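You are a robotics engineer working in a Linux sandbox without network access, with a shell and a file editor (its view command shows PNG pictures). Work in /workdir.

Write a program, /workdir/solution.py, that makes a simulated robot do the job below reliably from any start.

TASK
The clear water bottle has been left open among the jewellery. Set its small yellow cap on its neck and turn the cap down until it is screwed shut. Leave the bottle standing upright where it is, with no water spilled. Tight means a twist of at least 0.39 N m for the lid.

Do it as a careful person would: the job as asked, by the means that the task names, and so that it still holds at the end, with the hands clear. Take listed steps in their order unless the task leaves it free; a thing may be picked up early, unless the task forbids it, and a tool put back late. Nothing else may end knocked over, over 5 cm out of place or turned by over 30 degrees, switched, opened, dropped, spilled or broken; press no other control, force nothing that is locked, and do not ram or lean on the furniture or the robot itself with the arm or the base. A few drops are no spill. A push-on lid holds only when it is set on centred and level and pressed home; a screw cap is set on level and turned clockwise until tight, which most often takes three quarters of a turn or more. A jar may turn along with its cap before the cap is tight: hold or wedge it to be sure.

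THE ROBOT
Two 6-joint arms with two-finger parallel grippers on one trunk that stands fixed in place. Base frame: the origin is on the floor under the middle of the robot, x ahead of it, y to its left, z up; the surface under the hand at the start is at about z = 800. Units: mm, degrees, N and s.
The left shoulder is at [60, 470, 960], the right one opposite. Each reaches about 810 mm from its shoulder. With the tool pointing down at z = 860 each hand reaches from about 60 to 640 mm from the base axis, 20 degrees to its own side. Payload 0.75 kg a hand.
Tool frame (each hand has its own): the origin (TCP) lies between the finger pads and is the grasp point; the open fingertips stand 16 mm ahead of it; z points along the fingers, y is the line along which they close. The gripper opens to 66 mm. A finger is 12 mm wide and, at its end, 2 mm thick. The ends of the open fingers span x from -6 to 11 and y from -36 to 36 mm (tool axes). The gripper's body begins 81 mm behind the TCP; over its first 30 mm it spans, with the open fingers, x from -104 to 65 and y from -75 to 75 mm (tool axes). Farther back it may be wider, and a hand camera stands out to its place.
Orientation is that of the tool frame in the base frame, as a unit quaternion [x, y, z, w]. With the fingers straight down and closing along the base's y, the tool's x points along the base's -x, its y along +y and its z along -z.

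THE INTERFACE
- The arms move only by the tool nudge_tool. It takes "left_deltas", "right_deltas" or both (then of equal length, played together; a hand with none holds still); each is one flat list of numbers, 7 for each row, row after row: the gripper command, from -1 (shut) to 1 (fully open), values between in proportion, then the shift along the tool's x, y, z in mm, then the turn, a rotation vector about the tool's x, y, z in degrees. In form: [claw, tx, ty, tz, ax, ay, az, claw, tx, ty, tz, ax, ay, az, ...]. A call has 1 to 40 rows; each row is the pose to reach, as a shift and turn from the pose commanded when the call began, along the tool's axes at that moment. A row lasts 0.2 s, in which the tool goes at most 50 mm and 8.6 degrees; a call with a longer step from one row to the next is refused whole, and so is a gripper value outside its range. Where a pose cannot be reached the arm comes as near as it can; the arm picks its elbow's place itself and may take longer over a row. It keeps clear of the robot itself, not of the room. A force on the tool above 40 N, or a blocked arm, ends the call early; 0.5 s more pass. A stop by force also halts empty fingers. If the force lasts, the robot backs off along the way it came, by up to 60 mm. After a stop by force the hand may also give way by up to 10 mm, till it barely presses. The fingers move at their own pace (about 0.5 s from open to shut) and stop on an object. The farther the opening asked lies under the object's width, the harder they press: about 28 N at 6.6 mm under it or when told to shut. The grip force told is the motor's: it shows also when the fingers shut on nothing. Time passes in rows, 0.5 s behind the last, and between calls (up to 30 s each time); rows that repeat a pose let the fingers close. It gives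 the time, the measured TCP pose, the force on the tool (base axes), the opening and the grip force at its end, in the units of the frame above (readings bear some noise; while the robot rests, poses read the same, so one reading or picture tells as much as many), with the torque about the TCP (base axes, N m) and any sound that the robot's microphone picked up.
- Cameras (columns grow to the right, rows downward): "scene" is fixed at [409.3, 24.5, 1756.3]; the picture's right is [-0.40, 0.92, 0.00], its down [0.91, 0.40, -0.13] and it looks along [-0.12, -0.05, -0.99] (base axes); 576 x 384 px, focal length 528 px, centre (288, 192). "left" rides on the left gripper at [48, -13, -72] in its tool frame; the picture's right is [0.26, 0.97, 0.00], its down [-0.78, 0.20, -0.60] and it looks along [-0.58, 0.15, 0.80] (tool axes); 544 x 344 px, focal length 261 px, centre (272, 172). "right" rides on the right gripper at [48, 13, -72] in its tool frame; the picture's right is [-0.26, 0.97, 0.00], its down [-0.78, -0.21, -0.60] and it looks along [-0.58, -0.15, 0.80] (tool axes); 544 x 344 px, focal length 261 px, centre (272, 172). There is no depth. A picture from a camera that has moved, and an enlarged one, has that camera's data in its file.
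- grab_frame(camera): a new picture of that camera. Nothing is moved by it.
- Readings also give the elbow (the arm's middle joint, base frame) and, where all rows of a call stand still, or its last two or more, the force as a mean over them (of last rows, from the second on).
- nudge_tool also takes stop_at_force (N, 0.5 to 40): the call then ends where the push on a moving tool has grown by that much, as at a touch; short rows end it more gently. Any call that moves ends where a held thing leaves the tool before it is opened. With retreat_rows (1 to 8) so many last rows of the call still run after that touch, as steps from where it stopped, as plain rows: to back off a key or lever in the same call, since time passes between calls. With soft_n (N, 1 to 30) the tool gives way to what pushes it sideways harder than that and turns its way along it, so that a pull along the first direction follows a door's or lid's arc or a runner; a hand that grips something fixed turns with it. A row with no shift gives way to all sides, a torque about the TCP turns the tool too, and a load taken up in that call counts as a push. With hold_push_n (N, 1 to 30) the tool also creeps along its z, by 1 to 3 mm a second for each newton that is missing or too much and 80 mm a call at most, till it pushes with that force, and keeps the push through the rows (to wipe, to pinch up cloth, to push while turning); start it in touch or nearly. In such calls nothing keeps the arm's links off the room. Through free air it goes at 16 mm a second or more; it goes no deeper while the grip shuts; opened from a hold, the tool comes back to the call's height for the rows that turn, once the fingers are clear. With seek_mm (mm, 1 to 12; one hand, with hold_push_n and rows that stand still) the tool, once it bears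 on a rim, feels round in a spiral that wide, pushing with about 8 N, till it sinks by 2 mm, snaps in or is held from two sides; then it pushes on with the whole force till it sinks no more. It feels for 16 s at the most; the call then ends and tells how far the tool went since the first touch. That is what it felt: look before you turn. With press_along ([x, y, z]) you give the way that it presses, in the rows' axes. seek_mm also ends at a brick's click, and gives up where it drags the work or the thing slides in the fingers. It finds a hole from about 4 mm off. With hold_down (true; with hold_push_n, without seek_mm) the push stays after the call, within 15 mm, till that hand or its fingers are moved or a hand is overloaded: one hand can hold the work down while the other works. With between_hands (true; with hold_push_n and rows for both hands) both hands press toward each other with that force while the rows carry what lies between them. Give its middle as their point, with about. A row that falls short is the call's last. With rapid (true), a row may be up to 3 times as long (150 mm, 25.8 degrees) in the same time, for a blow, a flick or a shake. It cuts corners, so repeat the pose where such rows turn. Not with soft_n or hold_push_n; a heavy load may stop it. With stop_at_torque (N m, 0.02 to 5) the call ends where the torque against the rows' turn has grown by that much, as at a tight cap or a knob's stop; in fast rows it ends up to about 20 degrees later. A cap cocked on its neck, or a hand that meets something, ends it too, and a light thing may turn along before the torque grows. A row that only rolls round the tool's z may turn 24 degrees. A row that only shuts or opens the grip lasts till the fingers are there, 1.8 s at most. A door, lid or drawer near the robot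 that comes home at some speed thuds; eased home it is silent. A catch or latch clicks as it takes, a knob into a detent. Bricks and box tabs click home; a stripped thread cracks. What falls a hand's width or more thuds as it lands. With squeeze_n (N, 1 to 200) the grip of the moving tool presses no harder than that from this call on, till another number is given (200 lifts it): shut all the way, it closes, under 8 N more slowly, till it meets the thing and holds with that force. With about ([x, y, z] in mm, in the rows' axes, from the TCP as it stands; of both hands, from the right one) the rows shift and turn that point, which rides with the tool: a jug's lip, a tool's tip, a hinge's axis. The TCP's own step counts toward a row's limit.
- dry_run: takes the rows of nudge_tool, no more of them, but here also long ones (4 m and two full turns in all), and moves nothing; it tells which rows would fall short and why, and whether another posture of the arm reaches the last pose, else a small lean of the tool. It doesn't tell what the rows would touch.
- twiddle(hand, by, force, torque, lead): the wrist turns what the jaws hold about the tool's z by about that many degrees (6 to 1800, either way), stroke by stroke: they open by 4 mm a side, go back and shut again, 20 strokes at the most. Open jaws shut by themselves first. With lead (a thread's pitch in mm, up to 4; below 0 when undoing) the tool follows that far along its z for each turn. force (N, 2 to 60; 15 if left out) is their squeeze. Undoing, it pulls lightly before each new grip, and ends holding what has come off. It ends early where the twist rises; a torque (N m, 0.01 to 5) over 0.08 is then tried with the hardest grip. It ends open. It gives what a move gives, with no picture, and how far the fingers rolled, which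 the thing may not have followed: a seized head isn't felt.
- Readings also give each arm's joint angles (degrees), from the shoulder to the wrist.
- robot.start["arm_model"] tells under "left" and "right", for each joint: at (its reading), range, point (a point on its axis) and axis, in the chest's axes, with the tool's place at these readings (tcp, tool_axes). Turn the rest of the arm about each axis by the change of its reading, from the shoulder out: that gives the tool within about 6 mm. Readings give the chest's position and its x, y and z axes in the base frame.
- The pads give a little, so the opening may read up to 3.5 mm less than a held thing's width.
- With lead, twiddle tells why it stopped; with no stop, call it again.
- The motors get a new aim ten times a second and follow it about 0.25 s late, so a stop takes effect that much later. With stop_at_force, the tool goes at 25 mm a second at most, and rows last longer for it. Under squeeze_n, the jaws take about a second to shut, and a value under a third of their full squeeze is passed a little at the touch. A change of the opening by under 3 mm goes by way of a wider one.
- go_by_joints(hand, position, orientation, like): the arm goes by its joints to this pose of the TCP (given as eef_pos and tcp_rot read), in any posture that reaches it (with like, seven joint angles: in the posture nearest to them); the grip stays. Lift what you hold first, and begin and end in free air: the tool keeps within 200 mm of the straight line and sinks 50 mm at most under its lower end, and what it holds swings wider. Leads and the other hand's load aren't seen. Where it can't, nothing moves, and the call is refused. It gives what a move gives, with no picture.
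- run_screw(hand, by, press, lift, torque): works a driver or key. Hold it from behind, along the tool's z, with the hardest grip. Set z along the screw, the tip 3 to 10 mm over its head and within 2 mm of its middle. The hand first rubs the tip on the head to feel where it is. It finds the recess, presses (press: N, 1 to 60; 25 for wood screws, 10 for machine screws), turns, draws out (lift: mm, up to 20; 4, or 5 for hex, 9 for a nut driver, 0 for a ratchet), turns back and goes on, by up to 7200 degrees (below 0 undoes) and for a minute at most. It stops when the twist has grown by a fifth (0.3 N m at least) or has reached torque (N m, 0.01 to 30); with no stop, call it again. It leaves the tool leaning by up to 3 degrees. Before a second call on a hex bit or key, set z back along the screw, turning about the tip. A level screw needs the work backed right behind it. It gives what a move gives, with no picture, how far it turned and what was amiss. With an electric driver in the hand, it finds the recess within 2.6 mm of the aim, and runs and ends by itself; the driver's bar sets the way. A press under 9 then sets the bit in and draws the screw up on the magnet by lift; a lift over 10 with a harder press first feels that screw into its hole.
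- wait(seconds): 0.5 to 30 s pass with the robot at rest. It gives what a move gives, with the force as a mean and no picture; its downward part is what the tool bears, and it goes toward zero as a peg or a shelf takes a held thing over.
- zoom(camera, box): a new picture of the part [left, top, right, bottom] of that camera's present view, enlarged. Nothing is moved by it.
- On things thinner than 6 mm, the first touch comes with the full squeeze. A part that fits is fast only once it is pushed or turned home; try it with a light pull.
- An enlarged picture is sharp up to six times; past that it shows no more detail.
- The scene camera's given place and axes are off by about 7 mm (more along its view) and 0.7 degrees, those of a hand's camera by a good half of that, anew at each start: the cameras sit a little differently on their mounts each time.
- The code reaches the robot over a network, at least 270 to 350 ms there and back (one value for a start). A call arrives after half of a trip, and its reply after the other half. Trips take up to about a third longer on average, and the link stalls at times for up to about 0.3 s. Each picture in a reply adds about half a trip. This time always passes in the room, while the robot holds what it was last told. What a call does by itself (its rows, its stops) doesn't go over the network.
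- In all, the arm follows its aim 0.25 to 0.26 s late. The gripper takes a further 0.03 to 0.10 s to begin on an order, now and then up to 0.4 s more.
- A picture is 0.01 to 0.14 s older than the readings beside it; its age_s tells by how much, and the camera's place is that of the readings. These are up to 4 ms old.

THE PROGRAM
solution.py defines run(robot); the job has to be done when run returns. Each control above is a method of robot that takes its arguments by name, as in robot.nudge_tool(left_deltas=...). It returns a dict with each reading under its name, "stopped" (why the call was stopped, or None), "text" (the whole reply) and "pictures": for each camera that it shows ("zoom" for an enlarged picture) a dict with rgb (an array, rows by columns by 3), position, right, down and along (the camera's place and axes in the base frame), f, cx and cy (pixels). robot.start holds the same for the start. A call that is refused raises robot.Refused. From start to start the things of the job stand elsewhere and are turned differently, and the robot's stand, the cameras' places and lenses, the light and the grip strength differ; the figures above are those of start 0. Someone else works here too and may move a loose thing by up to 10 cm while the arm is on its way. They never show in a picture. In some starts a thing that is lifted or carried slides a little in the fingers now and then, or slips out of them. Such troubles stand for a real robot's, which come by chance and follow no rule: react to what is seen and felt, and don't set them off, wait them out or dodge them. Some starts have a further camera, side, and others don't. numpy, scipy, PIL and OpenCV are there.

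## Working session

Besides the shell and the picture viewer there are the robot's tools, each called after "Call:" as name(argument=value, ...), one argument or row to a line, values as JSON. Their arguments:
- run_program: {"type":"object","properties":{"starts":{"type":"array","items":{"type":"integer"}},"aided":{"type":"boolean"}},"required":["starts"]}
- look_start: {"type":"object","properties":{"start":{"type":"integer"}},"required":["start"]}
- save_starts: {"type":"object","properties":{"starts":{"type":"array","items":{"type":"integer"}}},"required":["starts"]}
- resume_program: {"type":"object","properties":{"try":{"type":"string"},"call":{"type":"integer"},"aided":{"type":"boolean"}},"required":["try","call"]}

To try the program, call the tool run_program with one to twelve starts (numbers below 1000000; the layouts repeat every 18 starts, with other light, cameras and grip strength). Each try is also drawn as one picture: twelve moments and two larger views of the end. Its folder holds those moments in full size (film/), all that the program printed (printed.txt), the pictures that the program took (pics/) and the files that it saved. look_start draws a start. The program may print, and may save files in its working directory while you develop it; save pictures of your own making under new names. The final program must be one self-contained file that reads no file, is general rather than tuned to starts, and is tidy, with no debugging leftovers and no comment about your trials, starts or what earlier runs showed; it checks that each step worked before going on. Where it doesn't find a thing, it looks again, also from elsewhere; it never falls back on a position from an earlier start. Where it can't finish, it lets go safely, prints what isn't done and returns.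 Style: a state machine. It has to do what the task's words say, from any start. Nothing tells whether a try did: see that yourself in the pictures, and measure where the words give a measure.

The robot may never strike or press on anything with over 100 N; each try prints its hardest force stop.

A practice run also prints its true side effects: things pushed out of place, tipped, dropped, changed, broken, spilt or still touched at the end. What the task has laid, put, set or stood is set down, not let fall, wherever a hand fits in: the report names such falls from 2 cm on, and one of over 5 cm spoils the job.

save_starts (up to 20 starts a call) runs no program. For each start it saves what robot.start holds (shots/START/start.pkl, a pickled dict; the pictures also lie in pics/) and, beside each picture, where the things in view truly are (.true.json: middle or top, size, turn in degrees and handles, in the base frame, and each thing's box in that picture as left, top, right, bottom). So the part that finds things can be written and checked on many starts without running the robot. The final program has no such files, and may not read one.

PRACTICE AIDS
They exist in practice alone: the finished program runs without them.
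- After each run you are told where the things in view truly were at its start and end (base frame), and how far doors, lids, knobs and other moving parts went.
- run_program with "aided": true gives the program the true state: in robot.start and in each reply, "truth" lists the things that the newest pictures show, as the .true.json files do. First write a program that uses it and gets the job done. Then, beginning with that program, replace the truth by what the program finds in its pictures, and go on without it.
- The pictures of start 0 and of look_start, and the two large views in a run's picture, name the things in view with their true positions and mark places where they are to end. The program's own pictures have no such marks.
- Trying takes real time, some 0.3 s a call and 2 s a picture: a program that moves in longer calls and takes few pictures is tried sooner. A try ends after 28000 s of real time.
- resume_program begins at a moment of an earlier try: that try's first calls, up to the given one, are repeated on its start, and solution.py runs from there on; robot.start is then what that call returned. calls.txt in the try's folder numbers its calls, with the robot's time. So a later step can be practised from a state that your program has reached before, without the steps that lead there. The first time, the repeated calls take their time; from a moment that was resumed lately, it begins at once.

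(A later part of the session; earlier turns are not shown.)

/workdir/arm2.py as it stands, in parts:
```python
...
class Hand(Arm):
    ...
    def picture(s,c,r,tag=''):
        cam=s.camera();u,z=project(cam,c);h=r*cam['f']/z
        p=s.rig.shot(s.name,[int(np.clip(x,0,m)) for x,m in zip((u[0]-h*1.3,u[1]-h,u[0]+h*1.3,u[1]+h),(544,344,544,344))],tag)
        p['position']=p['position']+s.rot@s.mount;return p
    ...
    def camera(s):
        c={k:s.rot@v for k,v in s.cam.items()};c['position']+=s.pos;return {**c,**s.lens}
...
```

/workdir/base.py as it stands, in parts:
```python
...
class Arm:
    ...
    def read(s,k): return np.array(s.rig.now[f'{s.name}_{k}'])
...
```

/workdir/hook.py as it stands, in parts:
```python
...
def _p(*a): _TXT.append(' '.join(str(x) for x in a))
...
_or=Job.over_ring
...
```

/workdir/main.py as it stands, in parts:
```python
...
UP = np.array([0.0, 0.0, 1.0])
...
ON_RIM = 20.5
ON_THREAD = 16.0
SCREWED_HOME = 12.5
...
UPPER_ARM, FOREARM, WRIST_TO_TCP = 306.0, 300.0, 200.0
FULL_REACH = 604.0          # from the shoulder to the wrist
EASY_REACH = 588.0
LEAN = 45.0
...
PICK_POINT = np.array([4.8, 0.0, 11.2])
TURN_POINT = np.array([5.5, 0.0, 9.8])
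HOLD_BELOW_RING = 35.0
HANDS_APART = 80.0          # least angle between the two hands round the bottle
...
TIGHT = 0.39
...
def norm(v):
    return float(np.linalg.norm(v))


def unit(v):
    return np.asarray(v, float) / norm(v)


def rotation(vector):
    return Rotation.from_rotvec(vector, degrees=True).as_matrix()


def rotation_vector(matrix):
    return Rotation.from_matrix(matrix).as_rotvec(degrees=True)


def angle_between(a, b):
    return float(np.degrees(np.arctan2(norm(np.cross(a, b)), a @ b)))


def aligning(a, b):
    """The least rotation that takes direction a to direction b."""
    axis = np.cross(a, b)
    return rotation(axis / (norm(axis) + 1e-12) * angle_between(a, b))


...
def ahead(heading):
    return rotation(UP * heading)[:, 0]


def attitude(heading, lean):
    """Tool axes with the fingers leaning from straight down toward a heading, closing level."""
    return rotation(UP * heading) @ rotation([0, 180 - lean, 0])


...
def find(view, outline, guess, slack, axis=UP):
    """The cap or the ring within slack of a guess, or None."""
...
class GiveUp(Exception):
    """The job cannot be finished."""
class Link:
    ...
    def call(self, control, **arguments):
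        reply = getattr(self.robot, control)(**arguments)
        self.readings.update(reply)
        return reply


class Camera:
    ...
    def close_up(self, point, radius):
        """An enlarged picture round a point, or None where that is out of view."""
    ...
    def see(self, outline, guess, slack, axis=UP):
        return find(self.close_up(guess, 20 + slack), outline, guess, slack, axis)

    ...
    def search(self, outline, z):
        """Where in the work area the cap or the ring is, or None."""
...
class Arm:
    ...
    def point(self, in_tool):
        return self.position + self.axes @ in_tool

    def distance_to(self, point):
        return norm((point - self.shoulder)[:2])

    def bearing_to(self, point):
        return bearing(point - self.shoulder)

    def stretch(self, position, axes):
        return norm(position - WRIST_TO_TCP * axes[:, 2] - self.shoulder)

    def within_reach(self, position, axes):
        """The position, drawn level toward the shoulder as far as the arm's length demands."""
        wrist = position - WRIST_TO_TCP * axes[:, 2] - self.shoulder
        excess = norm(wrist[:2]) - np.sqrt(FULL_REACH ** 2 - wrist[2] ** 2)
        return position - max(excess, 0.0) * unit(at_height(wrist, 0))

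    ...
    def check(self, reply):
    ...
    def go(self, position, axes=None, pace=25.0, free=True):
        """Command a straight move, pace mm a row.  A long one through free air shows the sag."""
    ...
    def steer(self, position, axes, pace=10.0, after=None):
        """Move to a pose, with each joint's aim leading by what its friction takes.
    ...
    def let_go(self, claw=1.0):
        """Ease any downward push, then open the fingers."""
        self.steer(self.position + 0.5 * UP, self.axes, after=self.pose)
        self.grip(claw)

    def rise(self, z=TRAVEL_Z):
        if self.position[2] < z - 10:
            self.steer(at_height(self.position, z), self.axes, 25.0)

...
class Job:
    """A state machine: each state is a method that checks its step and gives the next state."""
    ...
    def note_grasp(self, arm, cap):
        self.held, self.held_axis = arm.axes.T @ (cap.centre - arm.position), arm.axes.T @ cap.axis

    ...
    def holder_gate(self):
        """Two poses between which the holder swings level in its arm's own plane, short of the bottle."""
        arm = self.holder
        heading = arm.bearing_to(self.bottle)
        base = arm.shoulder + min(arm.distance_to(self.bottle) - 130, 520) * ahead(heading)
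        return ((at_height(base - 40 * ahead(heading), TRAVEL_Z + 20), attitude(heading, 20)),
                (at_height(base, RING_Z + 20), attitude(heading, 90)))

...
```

```bash
cd /workdir && cat > ed.py <<'E'
import re
class Ed:
    def __init__(s,p='main.py'):s.p=p;s.t=open(p).read()
    def r(s,a,b,n=1):
        assert s.t.count(a)==n,(s.t.count(a),a);s.t=s.t.replace(a,b)
    def fn(s,name,new,indent='    '):
        m=list(re.finditer(rf'^{indent}def {name}\(.*?(?=^\s*\n+^{{0}}(?:{indent})?[^\s])|^{indent}def {name}\(.*\Z'.replace('^{0}',''),s.t,re.S|re.M));assert len(m)==1,name
        s.t=s.t[:m[0].start()]+new.strip('\n')+'\n'+s.t[m[0].end():]
    def save(s):open(s.p,'w').write(s.t)
E
python - <<'E'
from ed import Ed
e=Ed()
e.r('SCREWED_HOME = 12.5','SCREWED_HOME = 11.6')
e.r('''EASY_REACH = 588.0
''','''EASY_REACH = 588.0
STROKE_REACH = 552.0        # farther out, the joints' friction reads as a force that stops the arm
''')
e.r('HOLD_BELOW_RING = 35.0','HOLD_BELOW_RING = 41.0')
e.fn('play','''
    def nudge(self, rows, **options):
        return self.link.call("nudge_tool", **{f"{self.name}_deltas": [float(x) for x in rows]}, **options)

    def play(self, poses):
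        for first in range(0, len(poses), 40):
            origin, frame = self.command
            rows = []
            for position, axes in poses[first:first + 40]:
                self.command = (self.within_reach(position, axes), axes)
                rows += [self.claw, *(frame.T @ (self.command[0] - origin)), *rotation_vector(frame.T @ axes)]
            self.check(self.nudge(rows))
''')
e.r('''    def grip(self, claw):''','''    def feel_in(self, direction):
        """Press lightly along a direction, feeling round until what is held sinks into place."""
        along = self.command[1].T @ direction
        if not self.nudge([self.claw, 0, 0, 0, 0, 0, 0] * 10, hold_push_n=5, seek_mm=5,
                          press_along=along.tolist())["stopped"]:
            # A stop sets the command, which has crept, back to the measured pose.
            self.nudge([self.claw, *(-20 * along), 0, 0, 0], stop_at_force=3)
        self.command = self.pose

    def grip(self, claw):''')
e.r('''    VISITS = {"regrip": 30, "turn_cap": 30, "inspect": 4}''','''    VISITS = {"regrip": 30, "turn_cap": 30, "inspect": 3}''')
e.r('''        self.hold_heading = self.first_heading = self.last_heading = 0.0
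        self.drift = np.zeros(3)            # how the neck seems to move to the capper over a stroke
''','''        self.hold_heading = self.seat_heading = self.first_heading = self.last_heading = 0.0
        self.turn_lean = LEAN
        self.drift = np.zeros(3)            # how the neck seems to move for a degree of the capper's heading
''')
e.fn('plan_headings','''
    def plan_headings(self):
        """Share the room round the bottle: the holder's heading, and the capper's stroke and lean."""
        capper, holder, away = self.capper, self.holder, self.capper.side
        hold, top = self.bottle - HOLD_BELOW_RING * UP, self.bottle + 25 * UP
        self.hold_heading = holder.bearing_to(hold)
        for _ in range(25):
            if holder.stretch(hold, attitude(self.hold_heading + away, 90)) < FULL_REACH - 6:
                self.hold_heading += away
        free = [heading for heading in capper.bearing_to(top) + np.arange(-42, 43)
                if away * (self.hold_heading - heading) >= HANDS_APART]
        for self.turn_lean, reach, enough in ((LEAN, STROKE_REACH, 55), (52, STROKE_REACH, 50),
                                              (60, STROKE_REACH, 35), (60, EASY_REACH, 18)):
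            headings = [heading for heading in free if capper.stretch(top, attitude(heading, self.turn_lean)) < reach]
            if len(headings) > min(enough, max(len(free) - 10, 18)):
                break
        if len(headings) < 18 or holder.distance_to(hold) > FULL_REACH + WRIST_TO_TCP + 25:
            raise GiveUp("the bottle stands beyond the reach of both hands together")
        self.first_heading, self.last_heading = headings[-1], headings[0]
        self.seat_heading = float(np.clip(capper.bearing_to(top), headings[0], headings[-1]))
''')
e.fn('see_neck','''
    def see_cap_over_ring(self, slack):
        """Sight the held cap and the ring in one picture.

        Gives the cap's distance from the bottle's axis and its height over the ring, or None.
        """
        arm = self.capper
        guess = arm.point(self.held)
        view = arm.camera.close_up((self.ring + guess) / 2, 22 + (norm(guess - self.ring) + slack) / 2)
        cap = find(view, cap_outline, guess, 9.0, arm.axes @ self.held_axis)
        ring = cap and find(view, ring_outline, self.ring, slack, self.axis)
        if ring is None or norm(cap.centre - ring.centre) < 10:
            return None
        self.note_grasp(arm, cap)
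        self.ring, self.axis = ring.centre, unit(self.axis + 2 * ring.axis)
        height = float((cap.centre - self.ring) @ self.axis)
        return norm(cap.centre - self.ring - height * self.axis), height
''')
e.fn('over_ring','''
    def see_cap(self, arm, guess, slack, axis):
        view = arm.camera.close_up(guess - 4 * self.on_neck * axis, 22 + slack)
        if not self.on_neck:
            return find(view, cap_outline, guess, slack, axis)
        cap = find_cap_on_neck(view, guess, slack, axis)
        if cap is not None:
            self.cap_height = cap.over_ring or self.cap_height
            self.ring, self.axis = cap.centre - self.cap_height * cap.axis, unit(self.axis + 2 * cap.axis)
        return cap
''')
e.r('''        self.turned = self.twist = 0.0
''','''        self.cap_height = ON_THREAD
        self.turned = self.twist = 0.0
''')
e.fn('close_on_cap','''
    def close_on_cap(self, arm, cap, heading, lean, grasp, side_play):
        """Bring the open fingers round a sighted cap, looking again after each move, and shut them."""
        axis = cap.axis
        for attempt in range(8):
            axes = aligning(UP, axis * np.sign(axis[2])) @ attitude(heading, lean)
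            miss = rotation(-UP * heading) @ (cap.centre - arm.point(grasp))
            if np.all(np.abs(miss) < np.array([1.6, side_play, 1.0]) + 0.15 * attempt):
                self.note_grasp(arm, cap)
                arm.grip(-1)
                return arm.has_cap
            above = 16.0 if miss[2] < -30 else 5.0 if miss[2] < -8 and norm(miss[:2]) > 4 else 0.0
            arm.steer(cap.centre - axes @ grasp + above * UP, axes)
            cap = self.see_cap(arm, cap.centre, 10.0, axis)
            if cap is None:
                return False
            axis = unit(2 * axis + cap.axis)
        return False
''')
e.fn('hover','''
    def hover(self, heading, lean, grasp, back, height, aside=0.0):
        """Bring a point of the capper's hand so far behind the ring, over it and away from the holder."""
        arm, axes = self.capper, attitude(heading, lean)
        offset = rotation(UP * heading) @ [-back, aside * arm.side, height]
        # A camera that sees the bottle's axis lean misjudges heights from afar by as much.
        self.ring = self.ring + UP * ((self.ring + offset - arm.point(grasp)) @ (self.axis - UP))
        arm.steer(self.ring + offset - axes @ grasp, axes, 20.0)
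''')
e.fn('view_capped_neck','''
    def view_capped_neck(self, heading):
        """Swing the open capper round to a heading and sight the cap on the neck, or None."""
        before, swing = self.ring, heading - self.capper.heading
        self.ring = before + self.drift * swing
        for back, height, slack in ((32, 30, 18.0), (55, 32, 26.0), (85, 45, 38.0)):
            self.hover(heading, self.turn_lean, TURN_POINT, back, height)
            cap = self.see_cap(self.capper, self.ring + self.cap_height * self.axis, slack, self.axis)
            if cap is not None:
                if abs(swing) > 15:
                    self.drift += ((self.ring - before) / swing - self.drift) * min(abs(swing) / 35, 1)
                return cap
        return None
''')
e.fn('open_over_neck','''
    def open_over_neck(self):
        """Open the capper's fingers and draw them just clear of the cap."""
        arm = self.capper
        if arm.has_cap:
            self.ring = arm.point(self.held) - self.cap_height * self.axis
        arm.let_go(0.8)
        self.hover(arm.heading, self.turn_lean, TURN_POINT, 32, 30)
''')
e.r('self.close_on_cap(arm, cap, heading, PICK_POINT, 2.5)','self.close_on_cap(arm, cap, heading, LEAN, PICK_POINT, 2.5)')
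e.r('self.close_on_cap(taker, cap, heading, TURN_POINT, 1.2)','self.close_on_cap(taker, cap, heading, LEAN, TURN_POINT, 1.2)')
e.r('self.hover(self.first_heading, self.held, 80, 65, 80)','self.hover(self.seat_heading, LEAN, self.held, 80, 65, 80)')
e.fn('hold_bottle','''
    def hold_bottle(self):
        """Centre the holder's fingers on the neck, lower them to the bottle's shoulder and shut them."""
        arm = self.holder
        self.at_bottle = True
        for pose in self.holder_gate():
            arm.go(*pose)
        forward, axes = ahead(self.hold_heading), attitude(self.hold_heading, 90)
        arm.steer(self.bottle - 115 * forward, axes, 25.0)
        ring = arm.camera.see(ring_outline, self.bottle, 45.0)
        if ring is None:
            return self.relocate_bottle
        axis = unit(UP + 3 * (ring.axis - forward * (ring.axis @ forward)))
        axes = aligning(UP, axis) @ axes
        for short in (45, 0, 0, 0):
            miss = arm.axes.T @ (ring.centre - arm.position)
            if abs(miss[1]) < 3 and abs(miss[2]) < 8:
                break
            arm.steer(ring.centre + 6 * axis - short * forward, axes)
            ring = arm.camera.see(ring_outline, ring.centre, 13.0, axis)
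            if ring is None:
                return self.relocate_bottle
        goal = ring.centre - HOLD_BELOW_RING * axis
        for _ in range(3):
            arm.steer(goal, axes, 8.0)
            if abs((goal - arm.position) @ axes[:, 1]) < 0.8 and abs(goal[2] - arm.position[2]) < 5:
                break
        arm.grip(-1)
        return self.sight_neck if arm.has_bottle else self.relocate_bottle
''')
e.r('''        return self.claw < 0 and 26 < self.opening < 35
''','''        return self.claw < 0 and 28 < self.opening < 34

    @property
    def has_bottle(self):
        return self.claw < 0 and 36 < self.opening < 63
''')
e.fn('sight_neck','''
    def sight_neck(self):
        """From beside the neck, see where it is and how the cap now sits in the fingers."""
        arm = self.capper
        self.ring, self.axis = self.bottle, UP
        for slack, places in ((38.0, ((80, 58, 78), (95, 60, 105), (60, 50, 55))),
                              (14.0, ((38, 40, 40), (50, 45, 50)))):
            for place in places:
                self.hover(self.seat_heading, LEAN, self.held, *place)
                if not arm.has_cap:
                    return self.start_over
                ring = arm.camera.see(ring_outline, self.ring, slack, self.axis)
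                if ring is not None:
                    self.ring, self.axis = ring.centre, ring.axis
                    break
            else:
                return self.relocate_bottle
        cap = arm.camera.see(cap_outline, arm.point(self.held), 12.0, arm.axes @ self.held_axis)
        if cap is not None:
            self.note_grasp(arm, cap)
        self.hover(self.seat_heading, LEAN, self.held, 12, ON_RIM + 10)
        return self.seat_cap
''')
e.fn('seat_cap','''
    def seat_cap(self):
        """Bring the cap level and centred over the rim, and lower it onto the thread."""
        arm, tilts, lowered = self.capper, [], False
        for attempt in range(14):
            if not arm.has_cap:
                return self.recover
            seen = self.see_cap_over_ring(8.0 if attempt else 14.0)
            if seen is None:
                break
            aside, height = seen
            if height < ON_THREAD and aside < 3.5:
                self.carrier, self.on_neck, self.cap_height, self.turned = None, True, height, 0.0
                self.open_over_neck()
                return self.regrip
            if lowered and aside < 4.5:
                arm.feel_in(-self.axis)
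                lowered = False
                continue
            lowered = aside < 1.2 + 0.1 * attempt and height < ON_RIM + 8
            goal = ON_THREAD - 4 if lowered else ON_RIM + (6 if aside > 5 else 3)
            tilts.append(self.held_axis)
            axes = aligning(arm.axes @ unit(np.mean(tilts[-3:], 0)), self.axis) @ arm.axes
            arm.steer(self.ring + goal * self.axis - axes @ self.held, axes, 5.0)
        arm.steer(arm.position + 30 * UP, arm.axes)
        return self.sight_neck
''')
e.fn('regrip','''
    def regrip(self):
        """Sight the cap from both ends of the stroke, and take it at the stroke's start."""
        end = self.view_capped_neck(self.last_heading)
        cap = self.view_capped_neck(self.first_heading)
        if cap is None:
            return self.start_over if end is None else self.regrip
        if not self.close_on_cap(self.capper, cap, self.first_heading, self.turn_lean, TURN_POINT, 1.0):
            self.open_over_neck()
            return self.regrip
        if self.cap_height > ON_THREAD + 1:
            self.carrier, self.on_neck = self.capper, False
            return self.seat_cap
        return self.turn_cap
''')
e.r('pivot + self.drift * angle / stroke - 4 * UP','pivot - self.drift * angle - 4 * UP')
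e.fn('inspect','''
    def inspect(self):
        """The cap resists: see that it sits low on the neck and that the twist was enough."""
        for heading in (self.capper.heading, self.first_heading, self.last_heading):
            cap = self.view_capped_neck(heading)
            if cap is not None and self.cap_height < SCREWED_HOME and self.twist > TIGHT + 0.05:
                return self.finish
        self.twist = 0.0
        return self.regrip
''')
e.fn('recover','''
    def recover(self):
        """After a stop or a slip, go on from wherever the cap now is."""
        if self.carrier is not None and self.carrier.has_cap:
            self.carrier.rise()
            return self.sight_neck if self.holder.has_bottle else self.relocate_bottle
        if self.holder.has_bottle and norm((self.capper.position - self.ring)[:2]) < (110 if self.on_neck else 30):
            self.carrier, self.on_neck = None, True
            self.open_over_neck()
            return self.inspect if self.twist > TIGHT + 0.05 else self.regrip
        return self.finish if self.on_neck and self.twist > TIGHT else self.start_over
''')
e.save()
h=Ed('hook.py')
h.r('''_or=Job.over_ring
def _o(self,cap):
    r=_or(self,cap);_p('   OVER %.1f %.1f ang %.1f'%(*r,angle_between(cap.axis,self.axis)));return r
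Job.over_ring=_o''','''_or=Job.see_cap_over_ring
def _o(self,slack):
    r=_or(self,slack)
    if r:_p('   OVER %.1f %.1f ang %.1f'%(*r,angle_between(self.capper.axes@self.held_axis,self.axis)))
    return r
Job.see_cap_over_ring=_o
_fn=find_cap_on_neck
def find_cap_on_neck(view,guess,slack,axis):
    s=_fn(view,guess,slack,axis)
    if view is not None:_LOG[-1]['neck']=(guess,slack,axis)
    _TXT[-1]+=' NONECK' if s is None else f" H{s.over_ring and round(s.over_ring,1)} D{s.centre-guess}";return s''')
h.save()
E
python -c "import main" && cat main.py hook.py > solution.py && python -m pyflakes main.py 2>&1 | head; awk 'length>120' main.py; sed -n '/def plan_headings/,/def pick_heading/p' main.py | tail -8
cat > sm.py <<'E'
import sys,re,glob
for d in sorted(glob.glob(f'runs/{sys.argv[1]}_*'),key=lambda d:int(d.split('start')[1])):
    L=open(d+'/log.txt').read().split('\n');T='\n'.join(L)
    st=[l.split()[1] for l in L if l.startswith('STATE')]
    ab=' '.join({'regrip':'r','turn_cap':'t','prepare':'','locate':'loc','pick_cap':'pick','carry_cap':'carry','hold_bottle':'hold','sight_neck':'sight','seat_cap':'seat'}.get(s,s) for s in st)
    ab=re.sub(r'( r t)+',lambda m:f' rt*{len(m.group(0))//4}',ab).replace(' loc pick carry hold sight seat',' STD').replace('inspect finish','OK')
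    W=[re.search(r'w\[(.*?)\]y(-?\d+)t(\d+)',l) for l in L];W=[w for w in W if w]
    tr=''
    if W:
        P=[[int(x) for x in w.group(1).split()] for w in W]
        tr=f"w{P[0][:2]} d{P[-1][0]-P[0][0]},{P[-1][1]-P[0][1]} yaw{(int(W[-1].group(2))-int(W[0].group(2))+180)%360-180} tilt{max(int(w.group(3)) for w in W)}"
    ov=[l.split()[2] for l in L if 'OVER' in l];H=re.findall(r' H(\d\S*)',T)
    F=max(sum(float(x)**2 for x in f.split())**.5 for f in re.findall(r' F \[(.*?)\]',T))
    print(d[9:],ab,'|',tr,'MISS',sum('MISS' in l or 'NONECK' in l for l in L),'oor',T.count('out of reach'),'stop',T.count('stopped in'),'seek',T.count('first touch'),'over',len(ov),f'F{F:.0f} H',H[-1:],'|',open(d+'/printed.txt').read().strip()[-90:].replace('Done: the cap is screwed home, turned ',''))
E
```

```text
python3.13: No module named pyflakes
            if len(headings) > min(enough, max(len(free) - 10, 18)):
                break
        if len(headings) < 18 or holder.distance_to(hold) > FULL_REACH + WRIST_TO_TCP + 25:
            raise GiveUp("the bottle stands beyond the reach of both hands together")
        self.first_heading, self.last_heading = headings[-1], headings[0]
        self.seat_heading = float(np.clip(capper.bearing_to(top), headings[0], headings[-1]))

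    def pick_heading(self, arm, cap):
```

Call:
run_program(
  starts=[5,14,9,3,8,10,15,16,17,23],
  aided=true,
)

```text
start 5: the program ran to its end; ended at 336 s after 223 calls; force stops 0; side effects: none; picture: runs/016_start5/film.png
truly, at the start (base frame, mm): water bottle middle [618.0, 89.0, 906.0], turned 115.0 degrees; lid middle [370.0, -80.0, 806.0], turned -90.0 degrees; rose gold butterfly bracelet chain middle [596.0, -143.0, 844.0]
truly, at the end (base frame, mm): water bottle middle [613.0, 97.0, 906.0], turned 116.0 degrees; lid middle [385.0, -63.0, 806.0], turned 0.0 degrees; rose gold butterfly bracelet chain middle [596.0, -143.0, 844.0]; rose gold butterfly bracelet middle [599.0, -182.0, 854.0], turned -88.0 degrees; rose gold butterfly bracelet chain middle [599.0, -220.0, 844.0]; silver butterfly bracelet chain middle [634.0, -144.0, 846.0]; silver butterfly bracelet middle [636.0, -181.0, 854.0], turned -88.0 degrees; bracelet display block middle [618.0, -182.0, 827.0], turned -90.0 degrees; silver butterfly bracelet chain middle [636.0, -219.0, 846.0]; rose gold blossom ring middle [602.0, -292.0, 819.0], turned -91.0 degrees; knot ring tray middle [594.0, -292.0, 811.0], turned -91.0 degrees; gold pearl ring middle [623.0, -292.0, 820.0], turned -91.0 degrees; shell ring tray middle [564.0, -359.0, 811.0], turned -88.0 degrees; wreath ring tray middle [545.0, -425.0, 811.0], turned -91.0 degrees
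truly, parts that move: cleaner start key slides from 0 (shut) to 2 (open) mm: -0 at the start, -0 to -0 on the way, -0 at the end; cleaner lid turns from 0 (shut) to 105 (open) degrees: -0 at the start, -0 to -0 on the way, -0 at the end
While letting go: the right hand fell short of its goal
While letting go: stopped in row 4 (left hand): the held thing left the tool; the commanded pose is now the measured one
While letting go: the right hand fell short of its goal
Not done: the cap is not on the bottle; the step 'sight_neck' keeps failing.

start 14: the program ran to its end; ended at 296 s after 208 calls; force stops 0; side effects: none; picture: runs/016_start14/film.png
truly, at the start (base frame, mm): water bottle middle [513.0, 181.0, 906.0], turned 2.0 degrees; lid middle [370.0, -80.0, 806.0], turned -90.0 degrees; green ring dish middle [550.0, 290.0, 809.0], turned -90.0 degrees; rose gold butterfly bracelet chain middle [596.0, -143.0, 844.0]
truly, at the end (base frame, mm): water bottle middle [516.0, 175.0, 906.0], turned 5.0 degrees; lid middle [516.0, 175.0, 1010.0], turned 9.0 degrees; rose gold marquise ring middle [529.0, -360.0, 820.0], turned -88.0 degrees; dull gold band middle [535.0, 305.0, 805.0], turned -80.0 degrees; rose gold butterfly bracelet chain middle [599.0, -220.0, 844.0]; green ring dish middle [550.0, 290.0, 809.0], turned -90.0 degrees; dull silver twist ring middle [562.0, 272.0, 805.0], turned -30.0 degrees; pearl sprig ring middle [552.0, -359.0, 820.0], turned -88.0 degrees; gold bar ring middle [510.0, -423.0, 820.0], turned -91.0 degrees; rose gold spiral ring middle [572.0, -358.0, 819.0], turned -88.0 degrees; rose gold bar ring middle [531.0, -424.0, 820.0], turned -91.0 degrees; shell ring tray middle [564.0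, -359.0, 811.0], turned -88.0 degrees; knot ring tray middle [594.0, -292.0, 811.0], turned -91.0 degrees; bracelet display block middle [618.0, -182.0, 827.0], turned -90.0 degrees; rose gold wreath ring middle [552.0, -422.0, 819.0], turned -91.0 degrees
truly, parts that move: cleaner start key slides from 0 (shut) to 2 (open) mm: -0 at the start, -0 to -0 on the way, -0 at the end; cleaner lid turns from 0 (shut) to 105 (open) degrees: -0 at the start, -0 to -0 on the way, -0 at the end
Done: the cap is screwed home, turned 264 degrees to 0.59 N m.

start 9: the program ran to its end; ended at 230 s after 177 calls; force stops 1, the hardest at 40 N; side effects: none; picture: runs/016_start9/film.png
truly, at the start (base frame, mm): water bottle middle [478.0, -3.0, 907.0], turned -115.0 degrees; lid middle [370.0, -80.0, 806.0], turned -90.0 degrees; rose gold butterfly bracelet middle [599.0, -182.0, 854.0], turned -88.0 degrees; rose gold butterfly bracelet chain middle [596.0, -143.0, 844.0]; rose gold marquise ring middle [530.0, -359.0, 820.0], turned -88.0 degrees; silver knot ring middle [581.0, -290.0, 820.0], turned -92.0 degrees; pearl sprig ring middle [552.0, -359.0, 820.0], turned -88.0 degrees; silver butterfly bracelet middle [636.0, -181.0, 854.0], turned -88.0 degrees; gold bar ring middle [510.0, -423.0, 820.0], turned -91.0 degrees; bracelet display block middle [618.0, -182.0, 827.0], turned -90.0 degrees; silver butterfly bracelet chain middle [636.0, -219.0, 846.0]; silver butterfly bracelet chain middle [634.0, -144.0, 846.0]; cleaning drawer middle [403.0, 90.0, 699.0], slid to 0.0 (shut 0.0, open 280.0); rose gold spiral ring middle [573.0, -358.0, 819.0], turned -88.0 degrees; rose gold blossom ring middle [602.0, -292.0, 819.0],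 turned -91.0 degrees; knot ring tray middle [595.0, -292.0, 811.0], turned -91.0 degrees
truly, at the end (base frame, mm): water bottle middle [480.0, -4.0, 907.0], turned -115.0 degrees; lid middle [364.0, -98.0, 806.0], turned -70.0 degrees; cleaning drawer middle [403.0, 90.0, 699.0], slid to 0.0 (shut 0.0, open 280.0); rose gold butterfly bracelet chain middle [596.0, -143.0, 844.0]; rose gold butterfly bracelet middle [599.0, -182.0, 854.0], turned -88.0 degrees; bracelet display block middle [618.0, -182.0, 827.0], turned -90.0 degrees; silver butterfly bracelet chain middle [634.0, -144.0, 846.0]; silver butterfly bracelet middle [636.0, -181.0, 854.0], turned -88.0 degrees; silver knot ring middle [581.0, -290.0, 820.0], turned -92.0 degrees; silver butterfly bracelet chain middle [636.0, -219.0, 846.0]; knot ring tray middle [595.0, -292.0, 811.0], turned -91.0 degrees; rose gold blossom ring middle [602.0, -292.0, 819.0], turned -91.0 degrees; rose gold marquise ring middle [530.0, -359.0, 820.0], turned -88.0 degrees; pearl sprig ring middle [552.0, -359.0, 820.0], turned -88.0 degrees; shell ring tray middle [564.0, -359.0, 811.0], turned -88.0 degrees; rose gold spiral ring middle [573.0, -358.0, 819.0], turned -88.0 degrees
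truly, parts that move: cleaning drawer slides from 0 (shut) to 280 (open) mm: 0 at the start, 0 to 0 on the way, 0 at the end; cleaner start key slides from 0 (shut) to 2 (open) mm: -0 at the start, -0 to -0 on the way, -0 at the end
While letting go: stopped in row 1 (left hand): the force on the tool passed its limit at 40 N (the readings are from after the stop); the commanded pose is now the measured one
Not done: the cap is not on the bottle; the step 'sight_neck' keeps failing.

start 3: the program ran to its end; ended at 349 s after 316 calls; force stops 0; side effects: water bottle/cap on the floor; picture: runs/016_start3/film.png
truly, at the start (base frame, mm): water bottle middle [415.0, 125.0, 906.0], turned 82.0 degrees; lid middle [370.0, -80.0, 806.0], turned -90.0 degrees; green ring dish middle [550.0, 290.0, 809.0], turned -90.0 degrees; rose gold butterfly bracelet chain middle [596.0, -143.0, 844.0]; rose gold butterfly bracelet chain middle [599.0, -220.0, 844.0]
truly, at the end (base frame, mm): water bottle middle [415.0, 125.0, 906.0], turned 82.0 degrees; dull gold band middle [535.0, 305.0, 805.0], turned -80.0 degrees; scale tare key middle [498.0, 414.0, 819.0], slid to -0.0 (shut 0.0, open 2.0); green ring dish middle [550.0, 290.0, 809.0], turned -90.0 degrees; dull silver twist ring middle [562.0, 272.0, 805.0], turned -30.0 degrees; rose gold marquise ring middle [529.0, -360.0, 820.0], turned -88.0 degrees; rose gold knot ring middle [559.0, -291.0, 820.0], turned -91.0 degrees; rose gold butterfly bracelet chain middle [599.0, -220.0, 844.0]; pearl sprig ring middle [552.0, -359.0, 820.0], turned -88.0 degrees; rose gold butterfly bracelet chain middle [596.0, -143.0, 844.0]; silver knot ring middle [581.0, -291.0, 820.0],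 turned -92.0 degrees; rose gold spiral ring middle [572.0, -358.0, 819.0], turned -88.0 degrees; shell ring tray middle [564.0, -359.0, 811.0], turned -88.0 degrees; silver butterfly bracelet middle [636.0, -181.0, 854.0], turned -88.0 degrees; knot ring tray middle [594.0, -292.0, 811.0], turned -91.0 degrees
truly, parts that move: scale tare key slides from 0 (shut) to 2 (open) mm: -0 at the start, -0 to -0 on the way, -0 at the end; cleaner start key slides from 0 (shut) to 2 (open) mm: -0 at the start, -0 to -0 on the way, -0 at the end; cleaner lid turns from 0 (shut) to 105 (open) degrees: -0 at the start, -0 to -0 on the way, -0 at the end
Not done: the cap is not on the bottle; the cap is nowhere to be seen.

start 8: the program ran to its end; ended at 287 s after 281 calls; force stops 0; side effects: water bottle/cap on the floor; picture: runs/016_start8/film.png
truly, at the start (base frame, mm): water bottle middle [469.0, 62.0, 907.0], turned -119.0 degrees; lid middle [370.0, -30.0, 806.0], turned -90.0 degrees; rose gold butterfly bracelet middle [599.0, -132.0, 854.0], turned -88.0 degrees; rose gold butterfly bracelet chain middle [596.0, -93.0, 844.0]; rose gold butterfly bracelet chain middle [599.0, -170.0, 844.0]; rose gold knot ring middle [559.0, -241.0, 820.0], turned -91.0 degrees; rose gold marquise ring middle [530.0, -309.0, 820.0], turned -88.0 degrees; cleaning drawer middle [403.0, 140.0, 699.0], slid to 0.0 (shut 0.0, open 280.0); silver knot ring middle [581.0, -240.0, 820.0], turned -92.0 degrees
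truly, at the end (base frame, mm): water bottle middle [466.0, 61.0, 907.0], turned -119.0 degrees; rose gold marquise ring middle [530.0, -309.0, 820.0], turned -88.0 degrees; gold bar ring middle [510.0, -373.0, 820.0], turned -91.0 degrees; rose gold knot ring middle [559.0, -241.0, 820.0], turned -91.0 degrees; pearl sprig ring middle [552.0, -309.0, 820.0], turned -88.0 degrees; rose gold bar ring middle [531.0, -373.0, 820.0], turned -91.0 degrees; rose gold butterfly bracelet chain middle [599.0, -170.0, 844.0]; silver knot ring middle [581.0, -240.0, 820.0], turned -92.0 degrees; rose gold butterfly bracelet middle [599.0, -132.0, 854.0], turned -88.0 degrees; rose gold spiral ring middle [573.0, -308.0, 819.0], turned -88.0 degrees; shell ring tray middle [564.0, -309.0, 811.0], turned -88.0 degrees; rose gold wreath ring middle [552.0, -372.0, 819.0], turned -91.0 degrees; wreath ring tray middle [545.0, -375.0, 811.0], turned -91.0 degrees; dull gold band middle [535.0, 355.0, 805.0], turned -80.0 degrees; rose gold butterfly bracelet chain middle [596.0, -93.0, 844.0]; white shell ring middle [594.0, -308.0, 819.0], turned -88.0 degrees
truly, parts that move: cleaning drawer slides from 0 (shut) to 280 (open) mm: 0 at the start, 0 to 0 on the way, 0 at the end; scale tare key slides from 0 (shut) to 2 (open) mm: -0 at the start, -0 to -0 on the way, -0 at the end; cleaner start key slides from 0 (shut) to 2 (open) mm: -0 at the start, -0 to -0 on the way, -0 at the end; cleaner lid turns from 0 (shut) to 105 (open) degrees: -0 at the start, -0 to -0 on the way, -0 at the end
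Not done: the cap is not on the bottle; the cap is nowhere to be seen.

start 10: the program ran to its end; ended at 249 s after 230 calls; force stops 0; side effects: water bottle/cap on the floor; picture: runs/016_start10/film.png
truly, at the start (base frame, mm): water bottle middle [437.0, 47.0, 906.0], turned 58.0 degrees; lid middle [370.0, -30.0, 806.0], turned -90.0 degrees; rose gold butterfly bracelet chain middle [596.0, -93.0, 844.0]; rose gold butterfly bracelet middle [599.0, -132.0, 854.0], turned -88.0 degrees
truly, at the end (base frame, mm): water bottle middle [437.0, 48.0, 906.0], turned 58.0 degrees; rose gold marquise ring middle [530.0, -309.0, 820.0], turned -88.0 degrees; gold bar ring middle [510.0, -373.0, 820.0], turned -91.0 degrees; pearl sprig ring middle [552.0, -308.0, 820.0], turned -88.0 degrees; dull gold band middle [535.0, 355.0, 805.0], turned -80.0 degrees; rose gold bar ring middle [531.0, -373.0, 820.0], turned -91.0 degrees; rose gold butterfly bracelet middle [599.0, -132.0, 854.0], turned -88.0 degrees; rose gold butterfly bracelet chain middle [599.0, -170.0, 844.0]; green ring dish middle [550.0, 340.0, 809.0], turned -90.0 degrees; dull silver twist ring middle [562.0, 322.0, 805.0], turned -30.0 degrees; rose gold spiral ring middle [573.0, -308.0, 819.0], turned -88.0 degrees; shell ring tray middle [564.0, -309.0, 811.0], turned -88.0 degrees; rose gold wreath ring middle [552.0, -372.0, 819.0], turned -91.0 degrees; rose gold butterfly bracelet chain middle [596.0, -93.0, 844.0]; scale tare key middle [498.0, 464.0, 819.0], slid to -0.0 (shut 0.0, open 2.0); wreath ring tray middle [545.0, -375.0, 811.0], turned -91.0 degrees
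truly, parts that move: cleaner start key slides from 0 (shut) to 2 (open) mm: -0 at the start, -0 to -0 on the way, -0 at the end; cleaner lid turns from 0 (shut) to 105 (open) degrees: -0 at the start, -0 to -0 on the way, -0 at the end; scale tare key slides from 0 (shut) to 2 (open) mm: -0 at the start, -0 to -0 on the way, -0 at the end
Not done: the cap is not on the bottle; the cap is nowhere to be seen.

start 15: the program ran to its end; ended at 203 s after 147 calls; force stops 0; side effects: none; picture: runs/016_start15/film.png
truly, at the start (base frame, mm): water bottle middle [477.0, -88.0, 907.0], turned -114.0 degrees; lid middle [370.0, -130.0, 806.0], turned -90.0 degrees; rose gold butterfly bracelet middle [599.0, -232.0, 854.0], turned -88.0 degrees; cleaning drawer middle [403.0, 40.0, 699.0], slid to 0.0 (shut 0.0, open 280.0); rose gold butterfly bracelet chain middle [596.0, -193.0, 844.0]; rose gold knot ring middle [559.0, -341.0, 820.0], turned -91.0 degrees
truly, at the end (base frame, mm): water bottle middle [474.0, -72.0, 907.0], turned -132.0 degrees; lid middle [472.0, -73.0, 1010.0], turned 7.0 degrees; scale tare key middle [498.0, 364.0, 819.0], slid to -0.0 (shut 0.0, open 2.0); rose gold butterfly bracelet middle [599.0, -232.0, 854.0], turned -88.0 degrees; dull gold band middle [535.0, 255.0, 805.0], turned -80.0 degrees; rose gold butterfly bracelet chain middle [596.0, -193.0, 844.0]; rose gold butterfly bracelet chain middle [599.0, -270.0, 844.0]; green ring dish middle [550.0, 240.0, 809.0], turned -90.0 degrees; rose gold knot ring middle [559.0, -341.0, 820.0], turned -91.0 degrees; dull silver twist ring middle [562.0, 222.0, 805.0], turned -30.0 degrees; rose gold marquise ring middle [530.0, -409.0, 820.0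], turned -88.0 degrees; silver knot ring middle [581.0, -340.0, 820.0], turned -92.0 degrees; pearl sprig ring middle [552.0, -409.0, 820.0], turned -88.0 degrees; bracelet display block middle [618.0, -232.0, 827.0], turned -90.0 degrees; silver butterfly bracelet chain middle [636.0, -269.0, 846.0]; jewellery scale middle [545.0, 400.0, 811.0], turned -90.0 degrees
truly, parts that move: cleaning drawer slides from 0 (shut) to 280 (open) mm: 0 at the start, 0 to 0 on the way, 0 at the end; scale tare key slides from 0 (shut) to 2 (open) mm: -0 at the start, -0 to -0 on the way, -0 at the end
Done: the cap is screwed home, turned 295 degrees to 0.45 N m.

start 16: the program ran to its end; ended at 201 s after 114 calls; force stops 0; side effects: water bottle/cap is still touched; picture: runs/016_start16/film.png
truly, at the start (base frame, mm): water bottle middle [486.0, 126.0, 906.0], turned 85.0 degrees; lid middle [370.0, -80.0, 806.0], turned -90.0 degrees; green ring dish middle [550.0, 290.0, 809.0], turned -90.0 degrees; rose gold butterfly bracelet chain middle [596.0, -143.0, 844.0]; scale tare key middle [498.0, 414.0, 819.0], slid to -0.0 (shut 0.0, open 2.0)
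truly, at the end (base frame, mm): water bottle middle [486.0, 127.0, 906.0], turned 86.0 degrees; lid middle [296.0, -236.0, 1116.0], turned -149.0 degrees; rose gold marquise ring middle [529.0, -360.0, 820.0], turned -88.0 degrees; rose gold butterfly bracelet chain middle [599.0, -220.0, 844.0]; dull gold band middle [535.0, 305.0, 805.0], turned -80.0 degrees; pearl sprig ring middle [552.0, -359.0, 820.0], turned -88.0 degrees; gold bar ring middle [510.0, -423.0, 820.0], turned -91.0 degrees; scale tare key middle [498.0, 414.0, 819.0], slid to -0.0 (shut 0.0, open 2.0); green ring dish middle [550.0, 290.0, 809.0], turned -90.0 degrees; dull silver twist ring middle [562.0, 272.0, 805.0], turned -30.0 degrees; rose gold bar ring middle [531.0, -424.0, 820.0], turned -91.0 degrees; rose gold spiral ring middle [572.0, -358.0, 819.0], turned -88.0 degrees; shell ring tray middle [564.0, -359.0, 811.0], turned -88.0 degrees; knot ring tray middle [594.0, -292.0, 811.0], turned -91.0 degrees; rose gold wreath ring middle [552.0, -422.0, 819.0], turned -91.0 degrees; bracelet display block middle [618.0, -182.0, 827.0], turned -90.0 degrees
truly, parts that move: scale tare key slides from 0 (shut) to 2 (open) mm: -0 at the start, -0 to -0 on the way, -0 at the end; cleaner start key slides from 0 (shut) to 2 (open) mm: -0 at the start, -0 to -0 on the way, -0 at the end; cleaner lid turns from 0 (shut) to 105 (open) degrees: -0 at the start, -0 to -0 on the way, -0 at the end
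While letting go: the right hand fell short of its goal
Not done: the cap is not on the bottle; it found no way there; nothing moved.

start 17: the program ran to its end; ended at 340 s after 230 calls; force stops 1, the hardest at 40 N; side effects: none; picture: runs/016_start17/film.png
truly, at the start (base frame, mm): water bottle middle [443.0, 82.0, 906.0], turned 32.0 degrees; lid middle [370.0, -30.0, 806.0], turned -90.0 degrees; rose gold butterfly bracelet middle [599.0, -132.0, 854.0], turned -88.0 degrees; rose gold butterfly bracelet chain middle [596.0, -93.0, 844.0]; green ring dish middle [550.0, 340.0, 809.0], turned -90.0 degrees
truly, at the end (base frame, mm): water bottle middle [432.0, 94.0, 906.0], turned 32.0 degrees; lid middle [384.0, -22.0, 806.0], turned -87.0 degrees; rose gold marquise ring middle [530.0, -309.0, 820.0], turned -88.0 degrees; gold bar ring middle [510.0, -373.0, 820.0], turned -91.0 degrees; pearl sprig ring middle [552.0, -308.0, 820.0], turned -88.0 degrees; dull gold band middle [535.0, 355.0, 805.0], turned -80.0 degrees; rose gold bar ring middle [531.0, -373.0, 820.0], turned -91.0 degrees; rose gold butterfly bracelet middle [599.0, -132.0, 854.0], turned -88.0 degrees; green ring dish middle [550.0, 340.0, 809.0], turned -90.0 degrees; dull silver twist ring middle [562.0, 322.0, 805.0], turned -30.0 degrees; shell ring tray middle [564.0, -309.0, 811.0], turned -88.0 degrees; rose gold wreath ring middle [552.0, -372.0, 819.0], turned -91.0 degrees; wreath ring tray middle [545.0, -375.0, 811.0], turned -91.0 degrees; rose gold butterfly bracelet chain middle [596.0, -93.0, 844.0]; knot ring tray middle [594.0, -242.0, 811.0], turned -91.0 degrees; white shell ring middle [594.0, -308.0, 819.0], turned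 -88.0 degrees
truly, parts that move: cleaner start key slides from 0 (shut) to 2 (open) mm: -0 at the start, -0 to -0 on the way, -0 at the end
Not done: the cap is not on the bottle; the step 'sight_neck' keeps failing.

start 23: the program ran to its end; ended at 276 s after 195 calls; force stops 2, the hardest at 40 N; side effects: none; picture: runs/016_start23/film.png
truly, at the start (base frame, mm): water bottle middle [618.0, 89.0, 906.0], turned 115.0 degrees; lid middle [370.0, -80.0, 806.0], turned -90.0 degrees
truly, at the end (base frame, mm): water bottle middle [612.0, 94.0, 906.0], turned 113.0 degrees; lid middle [355.0, 47.0, 806.0], turned 158.0 degrees; rose gold marquise ring middle [529.0, -360.0, 820.0], turned -88.0 degrees; pearl sprig ring middle [552.0, -359.0, 820.0], turned -88.0 degrees; gold bar ring middle [510.0, -423.0, 820.0], turned -91.0 degrees; dull silver twist ring middle [562.0, 272.0, 805.0], turned -30.0 degrees; green ring dish middle [550.0, 290.0, 809.0], turned -90.0 degrees; dull gold band middle [535.0, 305.0, 805.0], turned -80.0 degrees; rose gold bar ring middle [531.0, -424.0, 820.0], turned -91.0 degrees; rose gold spiral ring middle [572.0, -358.0, 819.0], turned -88.0 degrees; shell ring tray middle [564.0, -359.0, 811.0], turned -88.0 degrees; knot ring tray middle [594.0, -292.0, 811.0], turned -91.0 degrees; rose gold wreath ring middle [552.0, -422.0, 819.0], turned -91.0 degrees; bracelet display block middle [618.0, -182.0, 827.0], turned -90.0 degrees
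truly, parts that move: scale tare key slides from 0 (shut) to 2 (open) mm: -0 at the start, -0 to -0 on the way, -0 at the end; cleaner start key slides from 0 (shut) to 2 (open) mm: -0 at the start, -0 to -0 on the way, -0 at the end; cleaner lid turns from 0 (shut) to 105 (open) degrees: -0 at the start, -0 to -0 on the way, -0 at the end
While letting go: the right hand fell short of its goal
While letting go: stopped in row 9 (left hand): the held thing left the tool; the commanded pose is now the measured one
Not done: the cap is not on the bottle; the step 'sight_neck' keeps failing.
```

```bash
cd /workdir && python sm.py 016 | sed -E 's/( relocate_bottle carry hold)/ RCH/g' | cut -c1-330; for s in 9 10; do echo == $s; awk '/STATE sight_neck/{n++} n==1' runs/016_start$s/log.txt | head -14 | sed -E 's/ e \[.*Mz \S+ \S+//' | cut -c1-170; done
```

```text
start3  STD sight seat sight seat r start_over loc let_go_safely | w[415, 125] d0,0 yaw0 tilt1 MISS 125 oor 3 stop 1 seek 2 over 35 F22 H [] | Not done: the cap is not on the bottle; the cap is nowhere to be seen.
start5  STD sight seat sight seat sight seat sight seat sight seat sight seat sight seat sight seat sight seat let_go_safely | w[618, 89] d-5,8 yaw1 tilt3 MISS 3 oor 2 stop 9 seek 8 over 45 F37 H [] | t of its goal
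Not done: the cap is not on the bottle; the step 'sight_neck' keeps failing.
start8  STD sight seat sight seat sight seat sight recover start_over loc let_go_safely | w[469, 62] d-3,-1 yaw0 tilt1 MISS 121 oor 0 stop 1 seek 0 over 19 F23 H [] | Not done: the cap is not on the bottle; the cap is nowhere to be seen.
start9  STD sight seat sight seat sight seat sight seat sight seat sight seat sight seat sight seat sight seat let_go_safely | w[478, -3] d2,-1 yaw0 tilt1 MISS 10 oor 0 stop 1 seek 0 over 21 F30 H [] |  measured one
Not done: the cap is not on the bottle; the step 'sight_neck' keeps failing.
start10  STD sight seat r start_over loc let_go_safely | w[437, 47] d0,1 yaw0 tilt1 MISS 93 oor 0 stop 0 seek 0 over 16 F34 H [] | Not done: the cap is not on the bottle; the cap is nowhere to be seen.
start14  loc pick carry hold sight RCH sight seat rt*6 OK | w[513, 181] d3,-6 yaw3 tilt2 MISS 3 oor 0 stop 0 seek 0 over 4 F35 H ['10.4'] | 264 degrees to 0.59 N m.
start15  STD rt*4 OK | w[477, -88] d-3,16 yaw-18 tilt5 MISS 0 oor 0 stop 0 seek 0 over 4 F24 H ['10.4'] | 295 degrees to 0.45 N m.
start16  STD r start_over loc pick loc pick carry hand_over let_go_safely | w[486, 126] d0,1 yaw1 tilt1 MISS 6 oor 1 stop 1 seek 1 over 7 F32 H [] |  of its goal
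Not done: the cap is not on the bottle; it found no way there; nothing moved.
start17  STD sight seat sight recover sight seat sight seat sight seat sight seat sight seat sight seat sight seat let_go_safely | w[443, 82] d-11,12 yaw0 tilt9 MISS 9 oor 0 stop 3 seek 2 over 52 F36 H [] | Not done: the cap is not on the bottle; the step 'sight_neck' keeps failing.
start23  STD sight seat sight seat sight seat sight seat sight seat sight seat sight seat sight seat recover recover sight seat let_go_safely | w[618, 89] d-6,5 yaw-2 tilt1 MISS 4 oor 3 stop 6 seek 3 over 33 F39 H [] |  measured one
Not done: the cap is not on the bottle; the step 'sight_neck' keeps failing.
== 9
STATE sight_neck 52.3 turned 0 twist 0.00 heads 74 -17 -79 drift [0. 0. 0.]
#36 53.5 l [475.7 117.8 1073.8] miss [-0.7 2.3 5.2] g 30.5 q [38 9 88 12 39 -18] w[479 -3 907]y-115t1 l[474 106 1064]y-110t8
 p15 left ring [481.9 0. 1005.8] d [6.3 -1. 6.3] tilt [6. 6.7] 0.93 0.80 tool [-16.5 -74.1 113.1]
#38 55.9 l [481.2 59.6 1058.7] miss [-0.9 1.7 8.] g 30.5 q [43 18 78 6 39 -9] w[479 -3 907]y-115t1 l[478 46 1050]y-110t7
 p16 left ring [480.3 3.6 1000.9] d [-1.6 3.6 1.3] tilt [6.7 5.8] 0.97 0.87 tool [12.3 -37.6 70.1]
 p17 left cap_ [483.9 55.8 1047.4] d [-1.9 -0.8 -0.3] tilt [1.6 -1.8] 0.69 0.72 tool [4.8 -0.5 11.2]
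#41 58.4 l [470. 16.1 1035.3] miss [0.3 -0.2 -1.9] g 30.5 q [48 23 73 0 39 -1] w[479 -3 907]y-115t1 l[466 1 1028]y-110t7
STATE seat_cap 58.4 turned 0 twist 0.00 heads 74 -17 -79 drift [0. 0. 0.]
 p18 left cap_ [472.3 12.5 1024.2] d [-0.3 0.1 0.3] tilt [1.9 -2.4] 0.67 0.74 tool [4.8 -0.7 10.8]
 p18 left ring [479.5 8.2 996.6] d [-0.8 4.5 1.2] tilt [6.5 4.] 0.85 0.61 tool [18.5 1.7 36.1]
 OVER 10.6 26.8 ang 8.4
#43 60.4 l [481.8 13.7 1036.9] miss [0.6 -1.5 3.3] g 30.5 q [45 24 73 13 36 -8] w[479 -3 907]y-116t1 l[476 -2 1027]y-110t1
 p19 left cap_ [493.3 0.9 1017.5] d [9.9 -7.9 -8.7] tilt [12.1 -4.4] 0.69 0.54 tool [2.5 2.6 25.7]
 p19 left ring [480.5 6.4 1000.] d [1. -1.8 3.4] tilt [7.5 4.2] 0.85 0.62 tool [24.3 -0.9 28.7]
== 10
STATE sight_neck 50.5 turned 0 twist 0.00 heads 78 -5 -89 drift [0. 0. 0.]
#33 51.5 l [447.5 174.8 1069.9] miss [-1. 3.4 1.3] g 30.5 q [33 -1 101 16 37 -22] w[437 48 907]y58t0 l[452 169 1059]y-141t1
 p14 left ring [435.7 49.8 1001.2] d [-13. -4.8 1.7] tilt [-0.4 1.9] 0.99 0.73 tool [-9.5 -94.2 107.4]
#35 54.0 l [435.7 113.1 1052.3] miss [-0.7 3.1 2.1] g 30.5 q [42 4 97 7 33 -9] w[437 48 907]y58t0 l[440 107 1041]y-141t1
 p15 left ring [436.6 48.3 1000.1] d [0.9 -1.5 1.] tilt [-0. 3.2] 0.97 0.80 tool [3.6 -43.3 71.]
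 p16 left cap_ [454.1 93.9 1030.6] d [15.9 -13.9 -10.7] tilt [8.6 -5.4] 0.54 0.54 tool [-3.2 0.5 34.2]
#38 56.6 l [407.9 76.2 1050.2] miss [-2.1 0.2 -0.3] g 30.5 q [49 6 96 -4 34 5] w[437 48 907]y58t0 l[412 70 1039]y-140t1
STATE seat_cap 56.6 turned 0 twist 0.00 heads 78 -5 -89 drift [0. 0. 0.]
 p17 left cap_ [426.6 58.2 1027.8] d [0.2 0.8 -0.5] tilt [7.9 -6.9] 0.79 0.53 tool [-2.5 1.2 34.2]
 p17 left ring [441. 43.9 993.7] d [4.3 -4.4 -4.4] tilt [7.5 -0.1] 0.91 0.66 tool [7.1 1.7 72.6]
 OVER 22.1 32.9 ang 8.4
#40 59.5 l [423.9 65.2 1034.6] miss [0.7 0.3 -4.3] g 30.5 q [48 8 100 1 20 3] w[437 48 907]y58t0 l[429 58 1024]y-140t7
 p18 left cap_ [445. 46.7 1015.8] d [1.1 1.9 0.2] tilt [1.7 -3.4] 0.81 0.47 tool [-2.4 3.3 33.5]
 p18 left ring [436.7 50.3 1000.6] d [-4.3 6.4 6.9] tilt [0.3 1.5] 0.91 0.70 tool [14.9 0.6 36.4]
```

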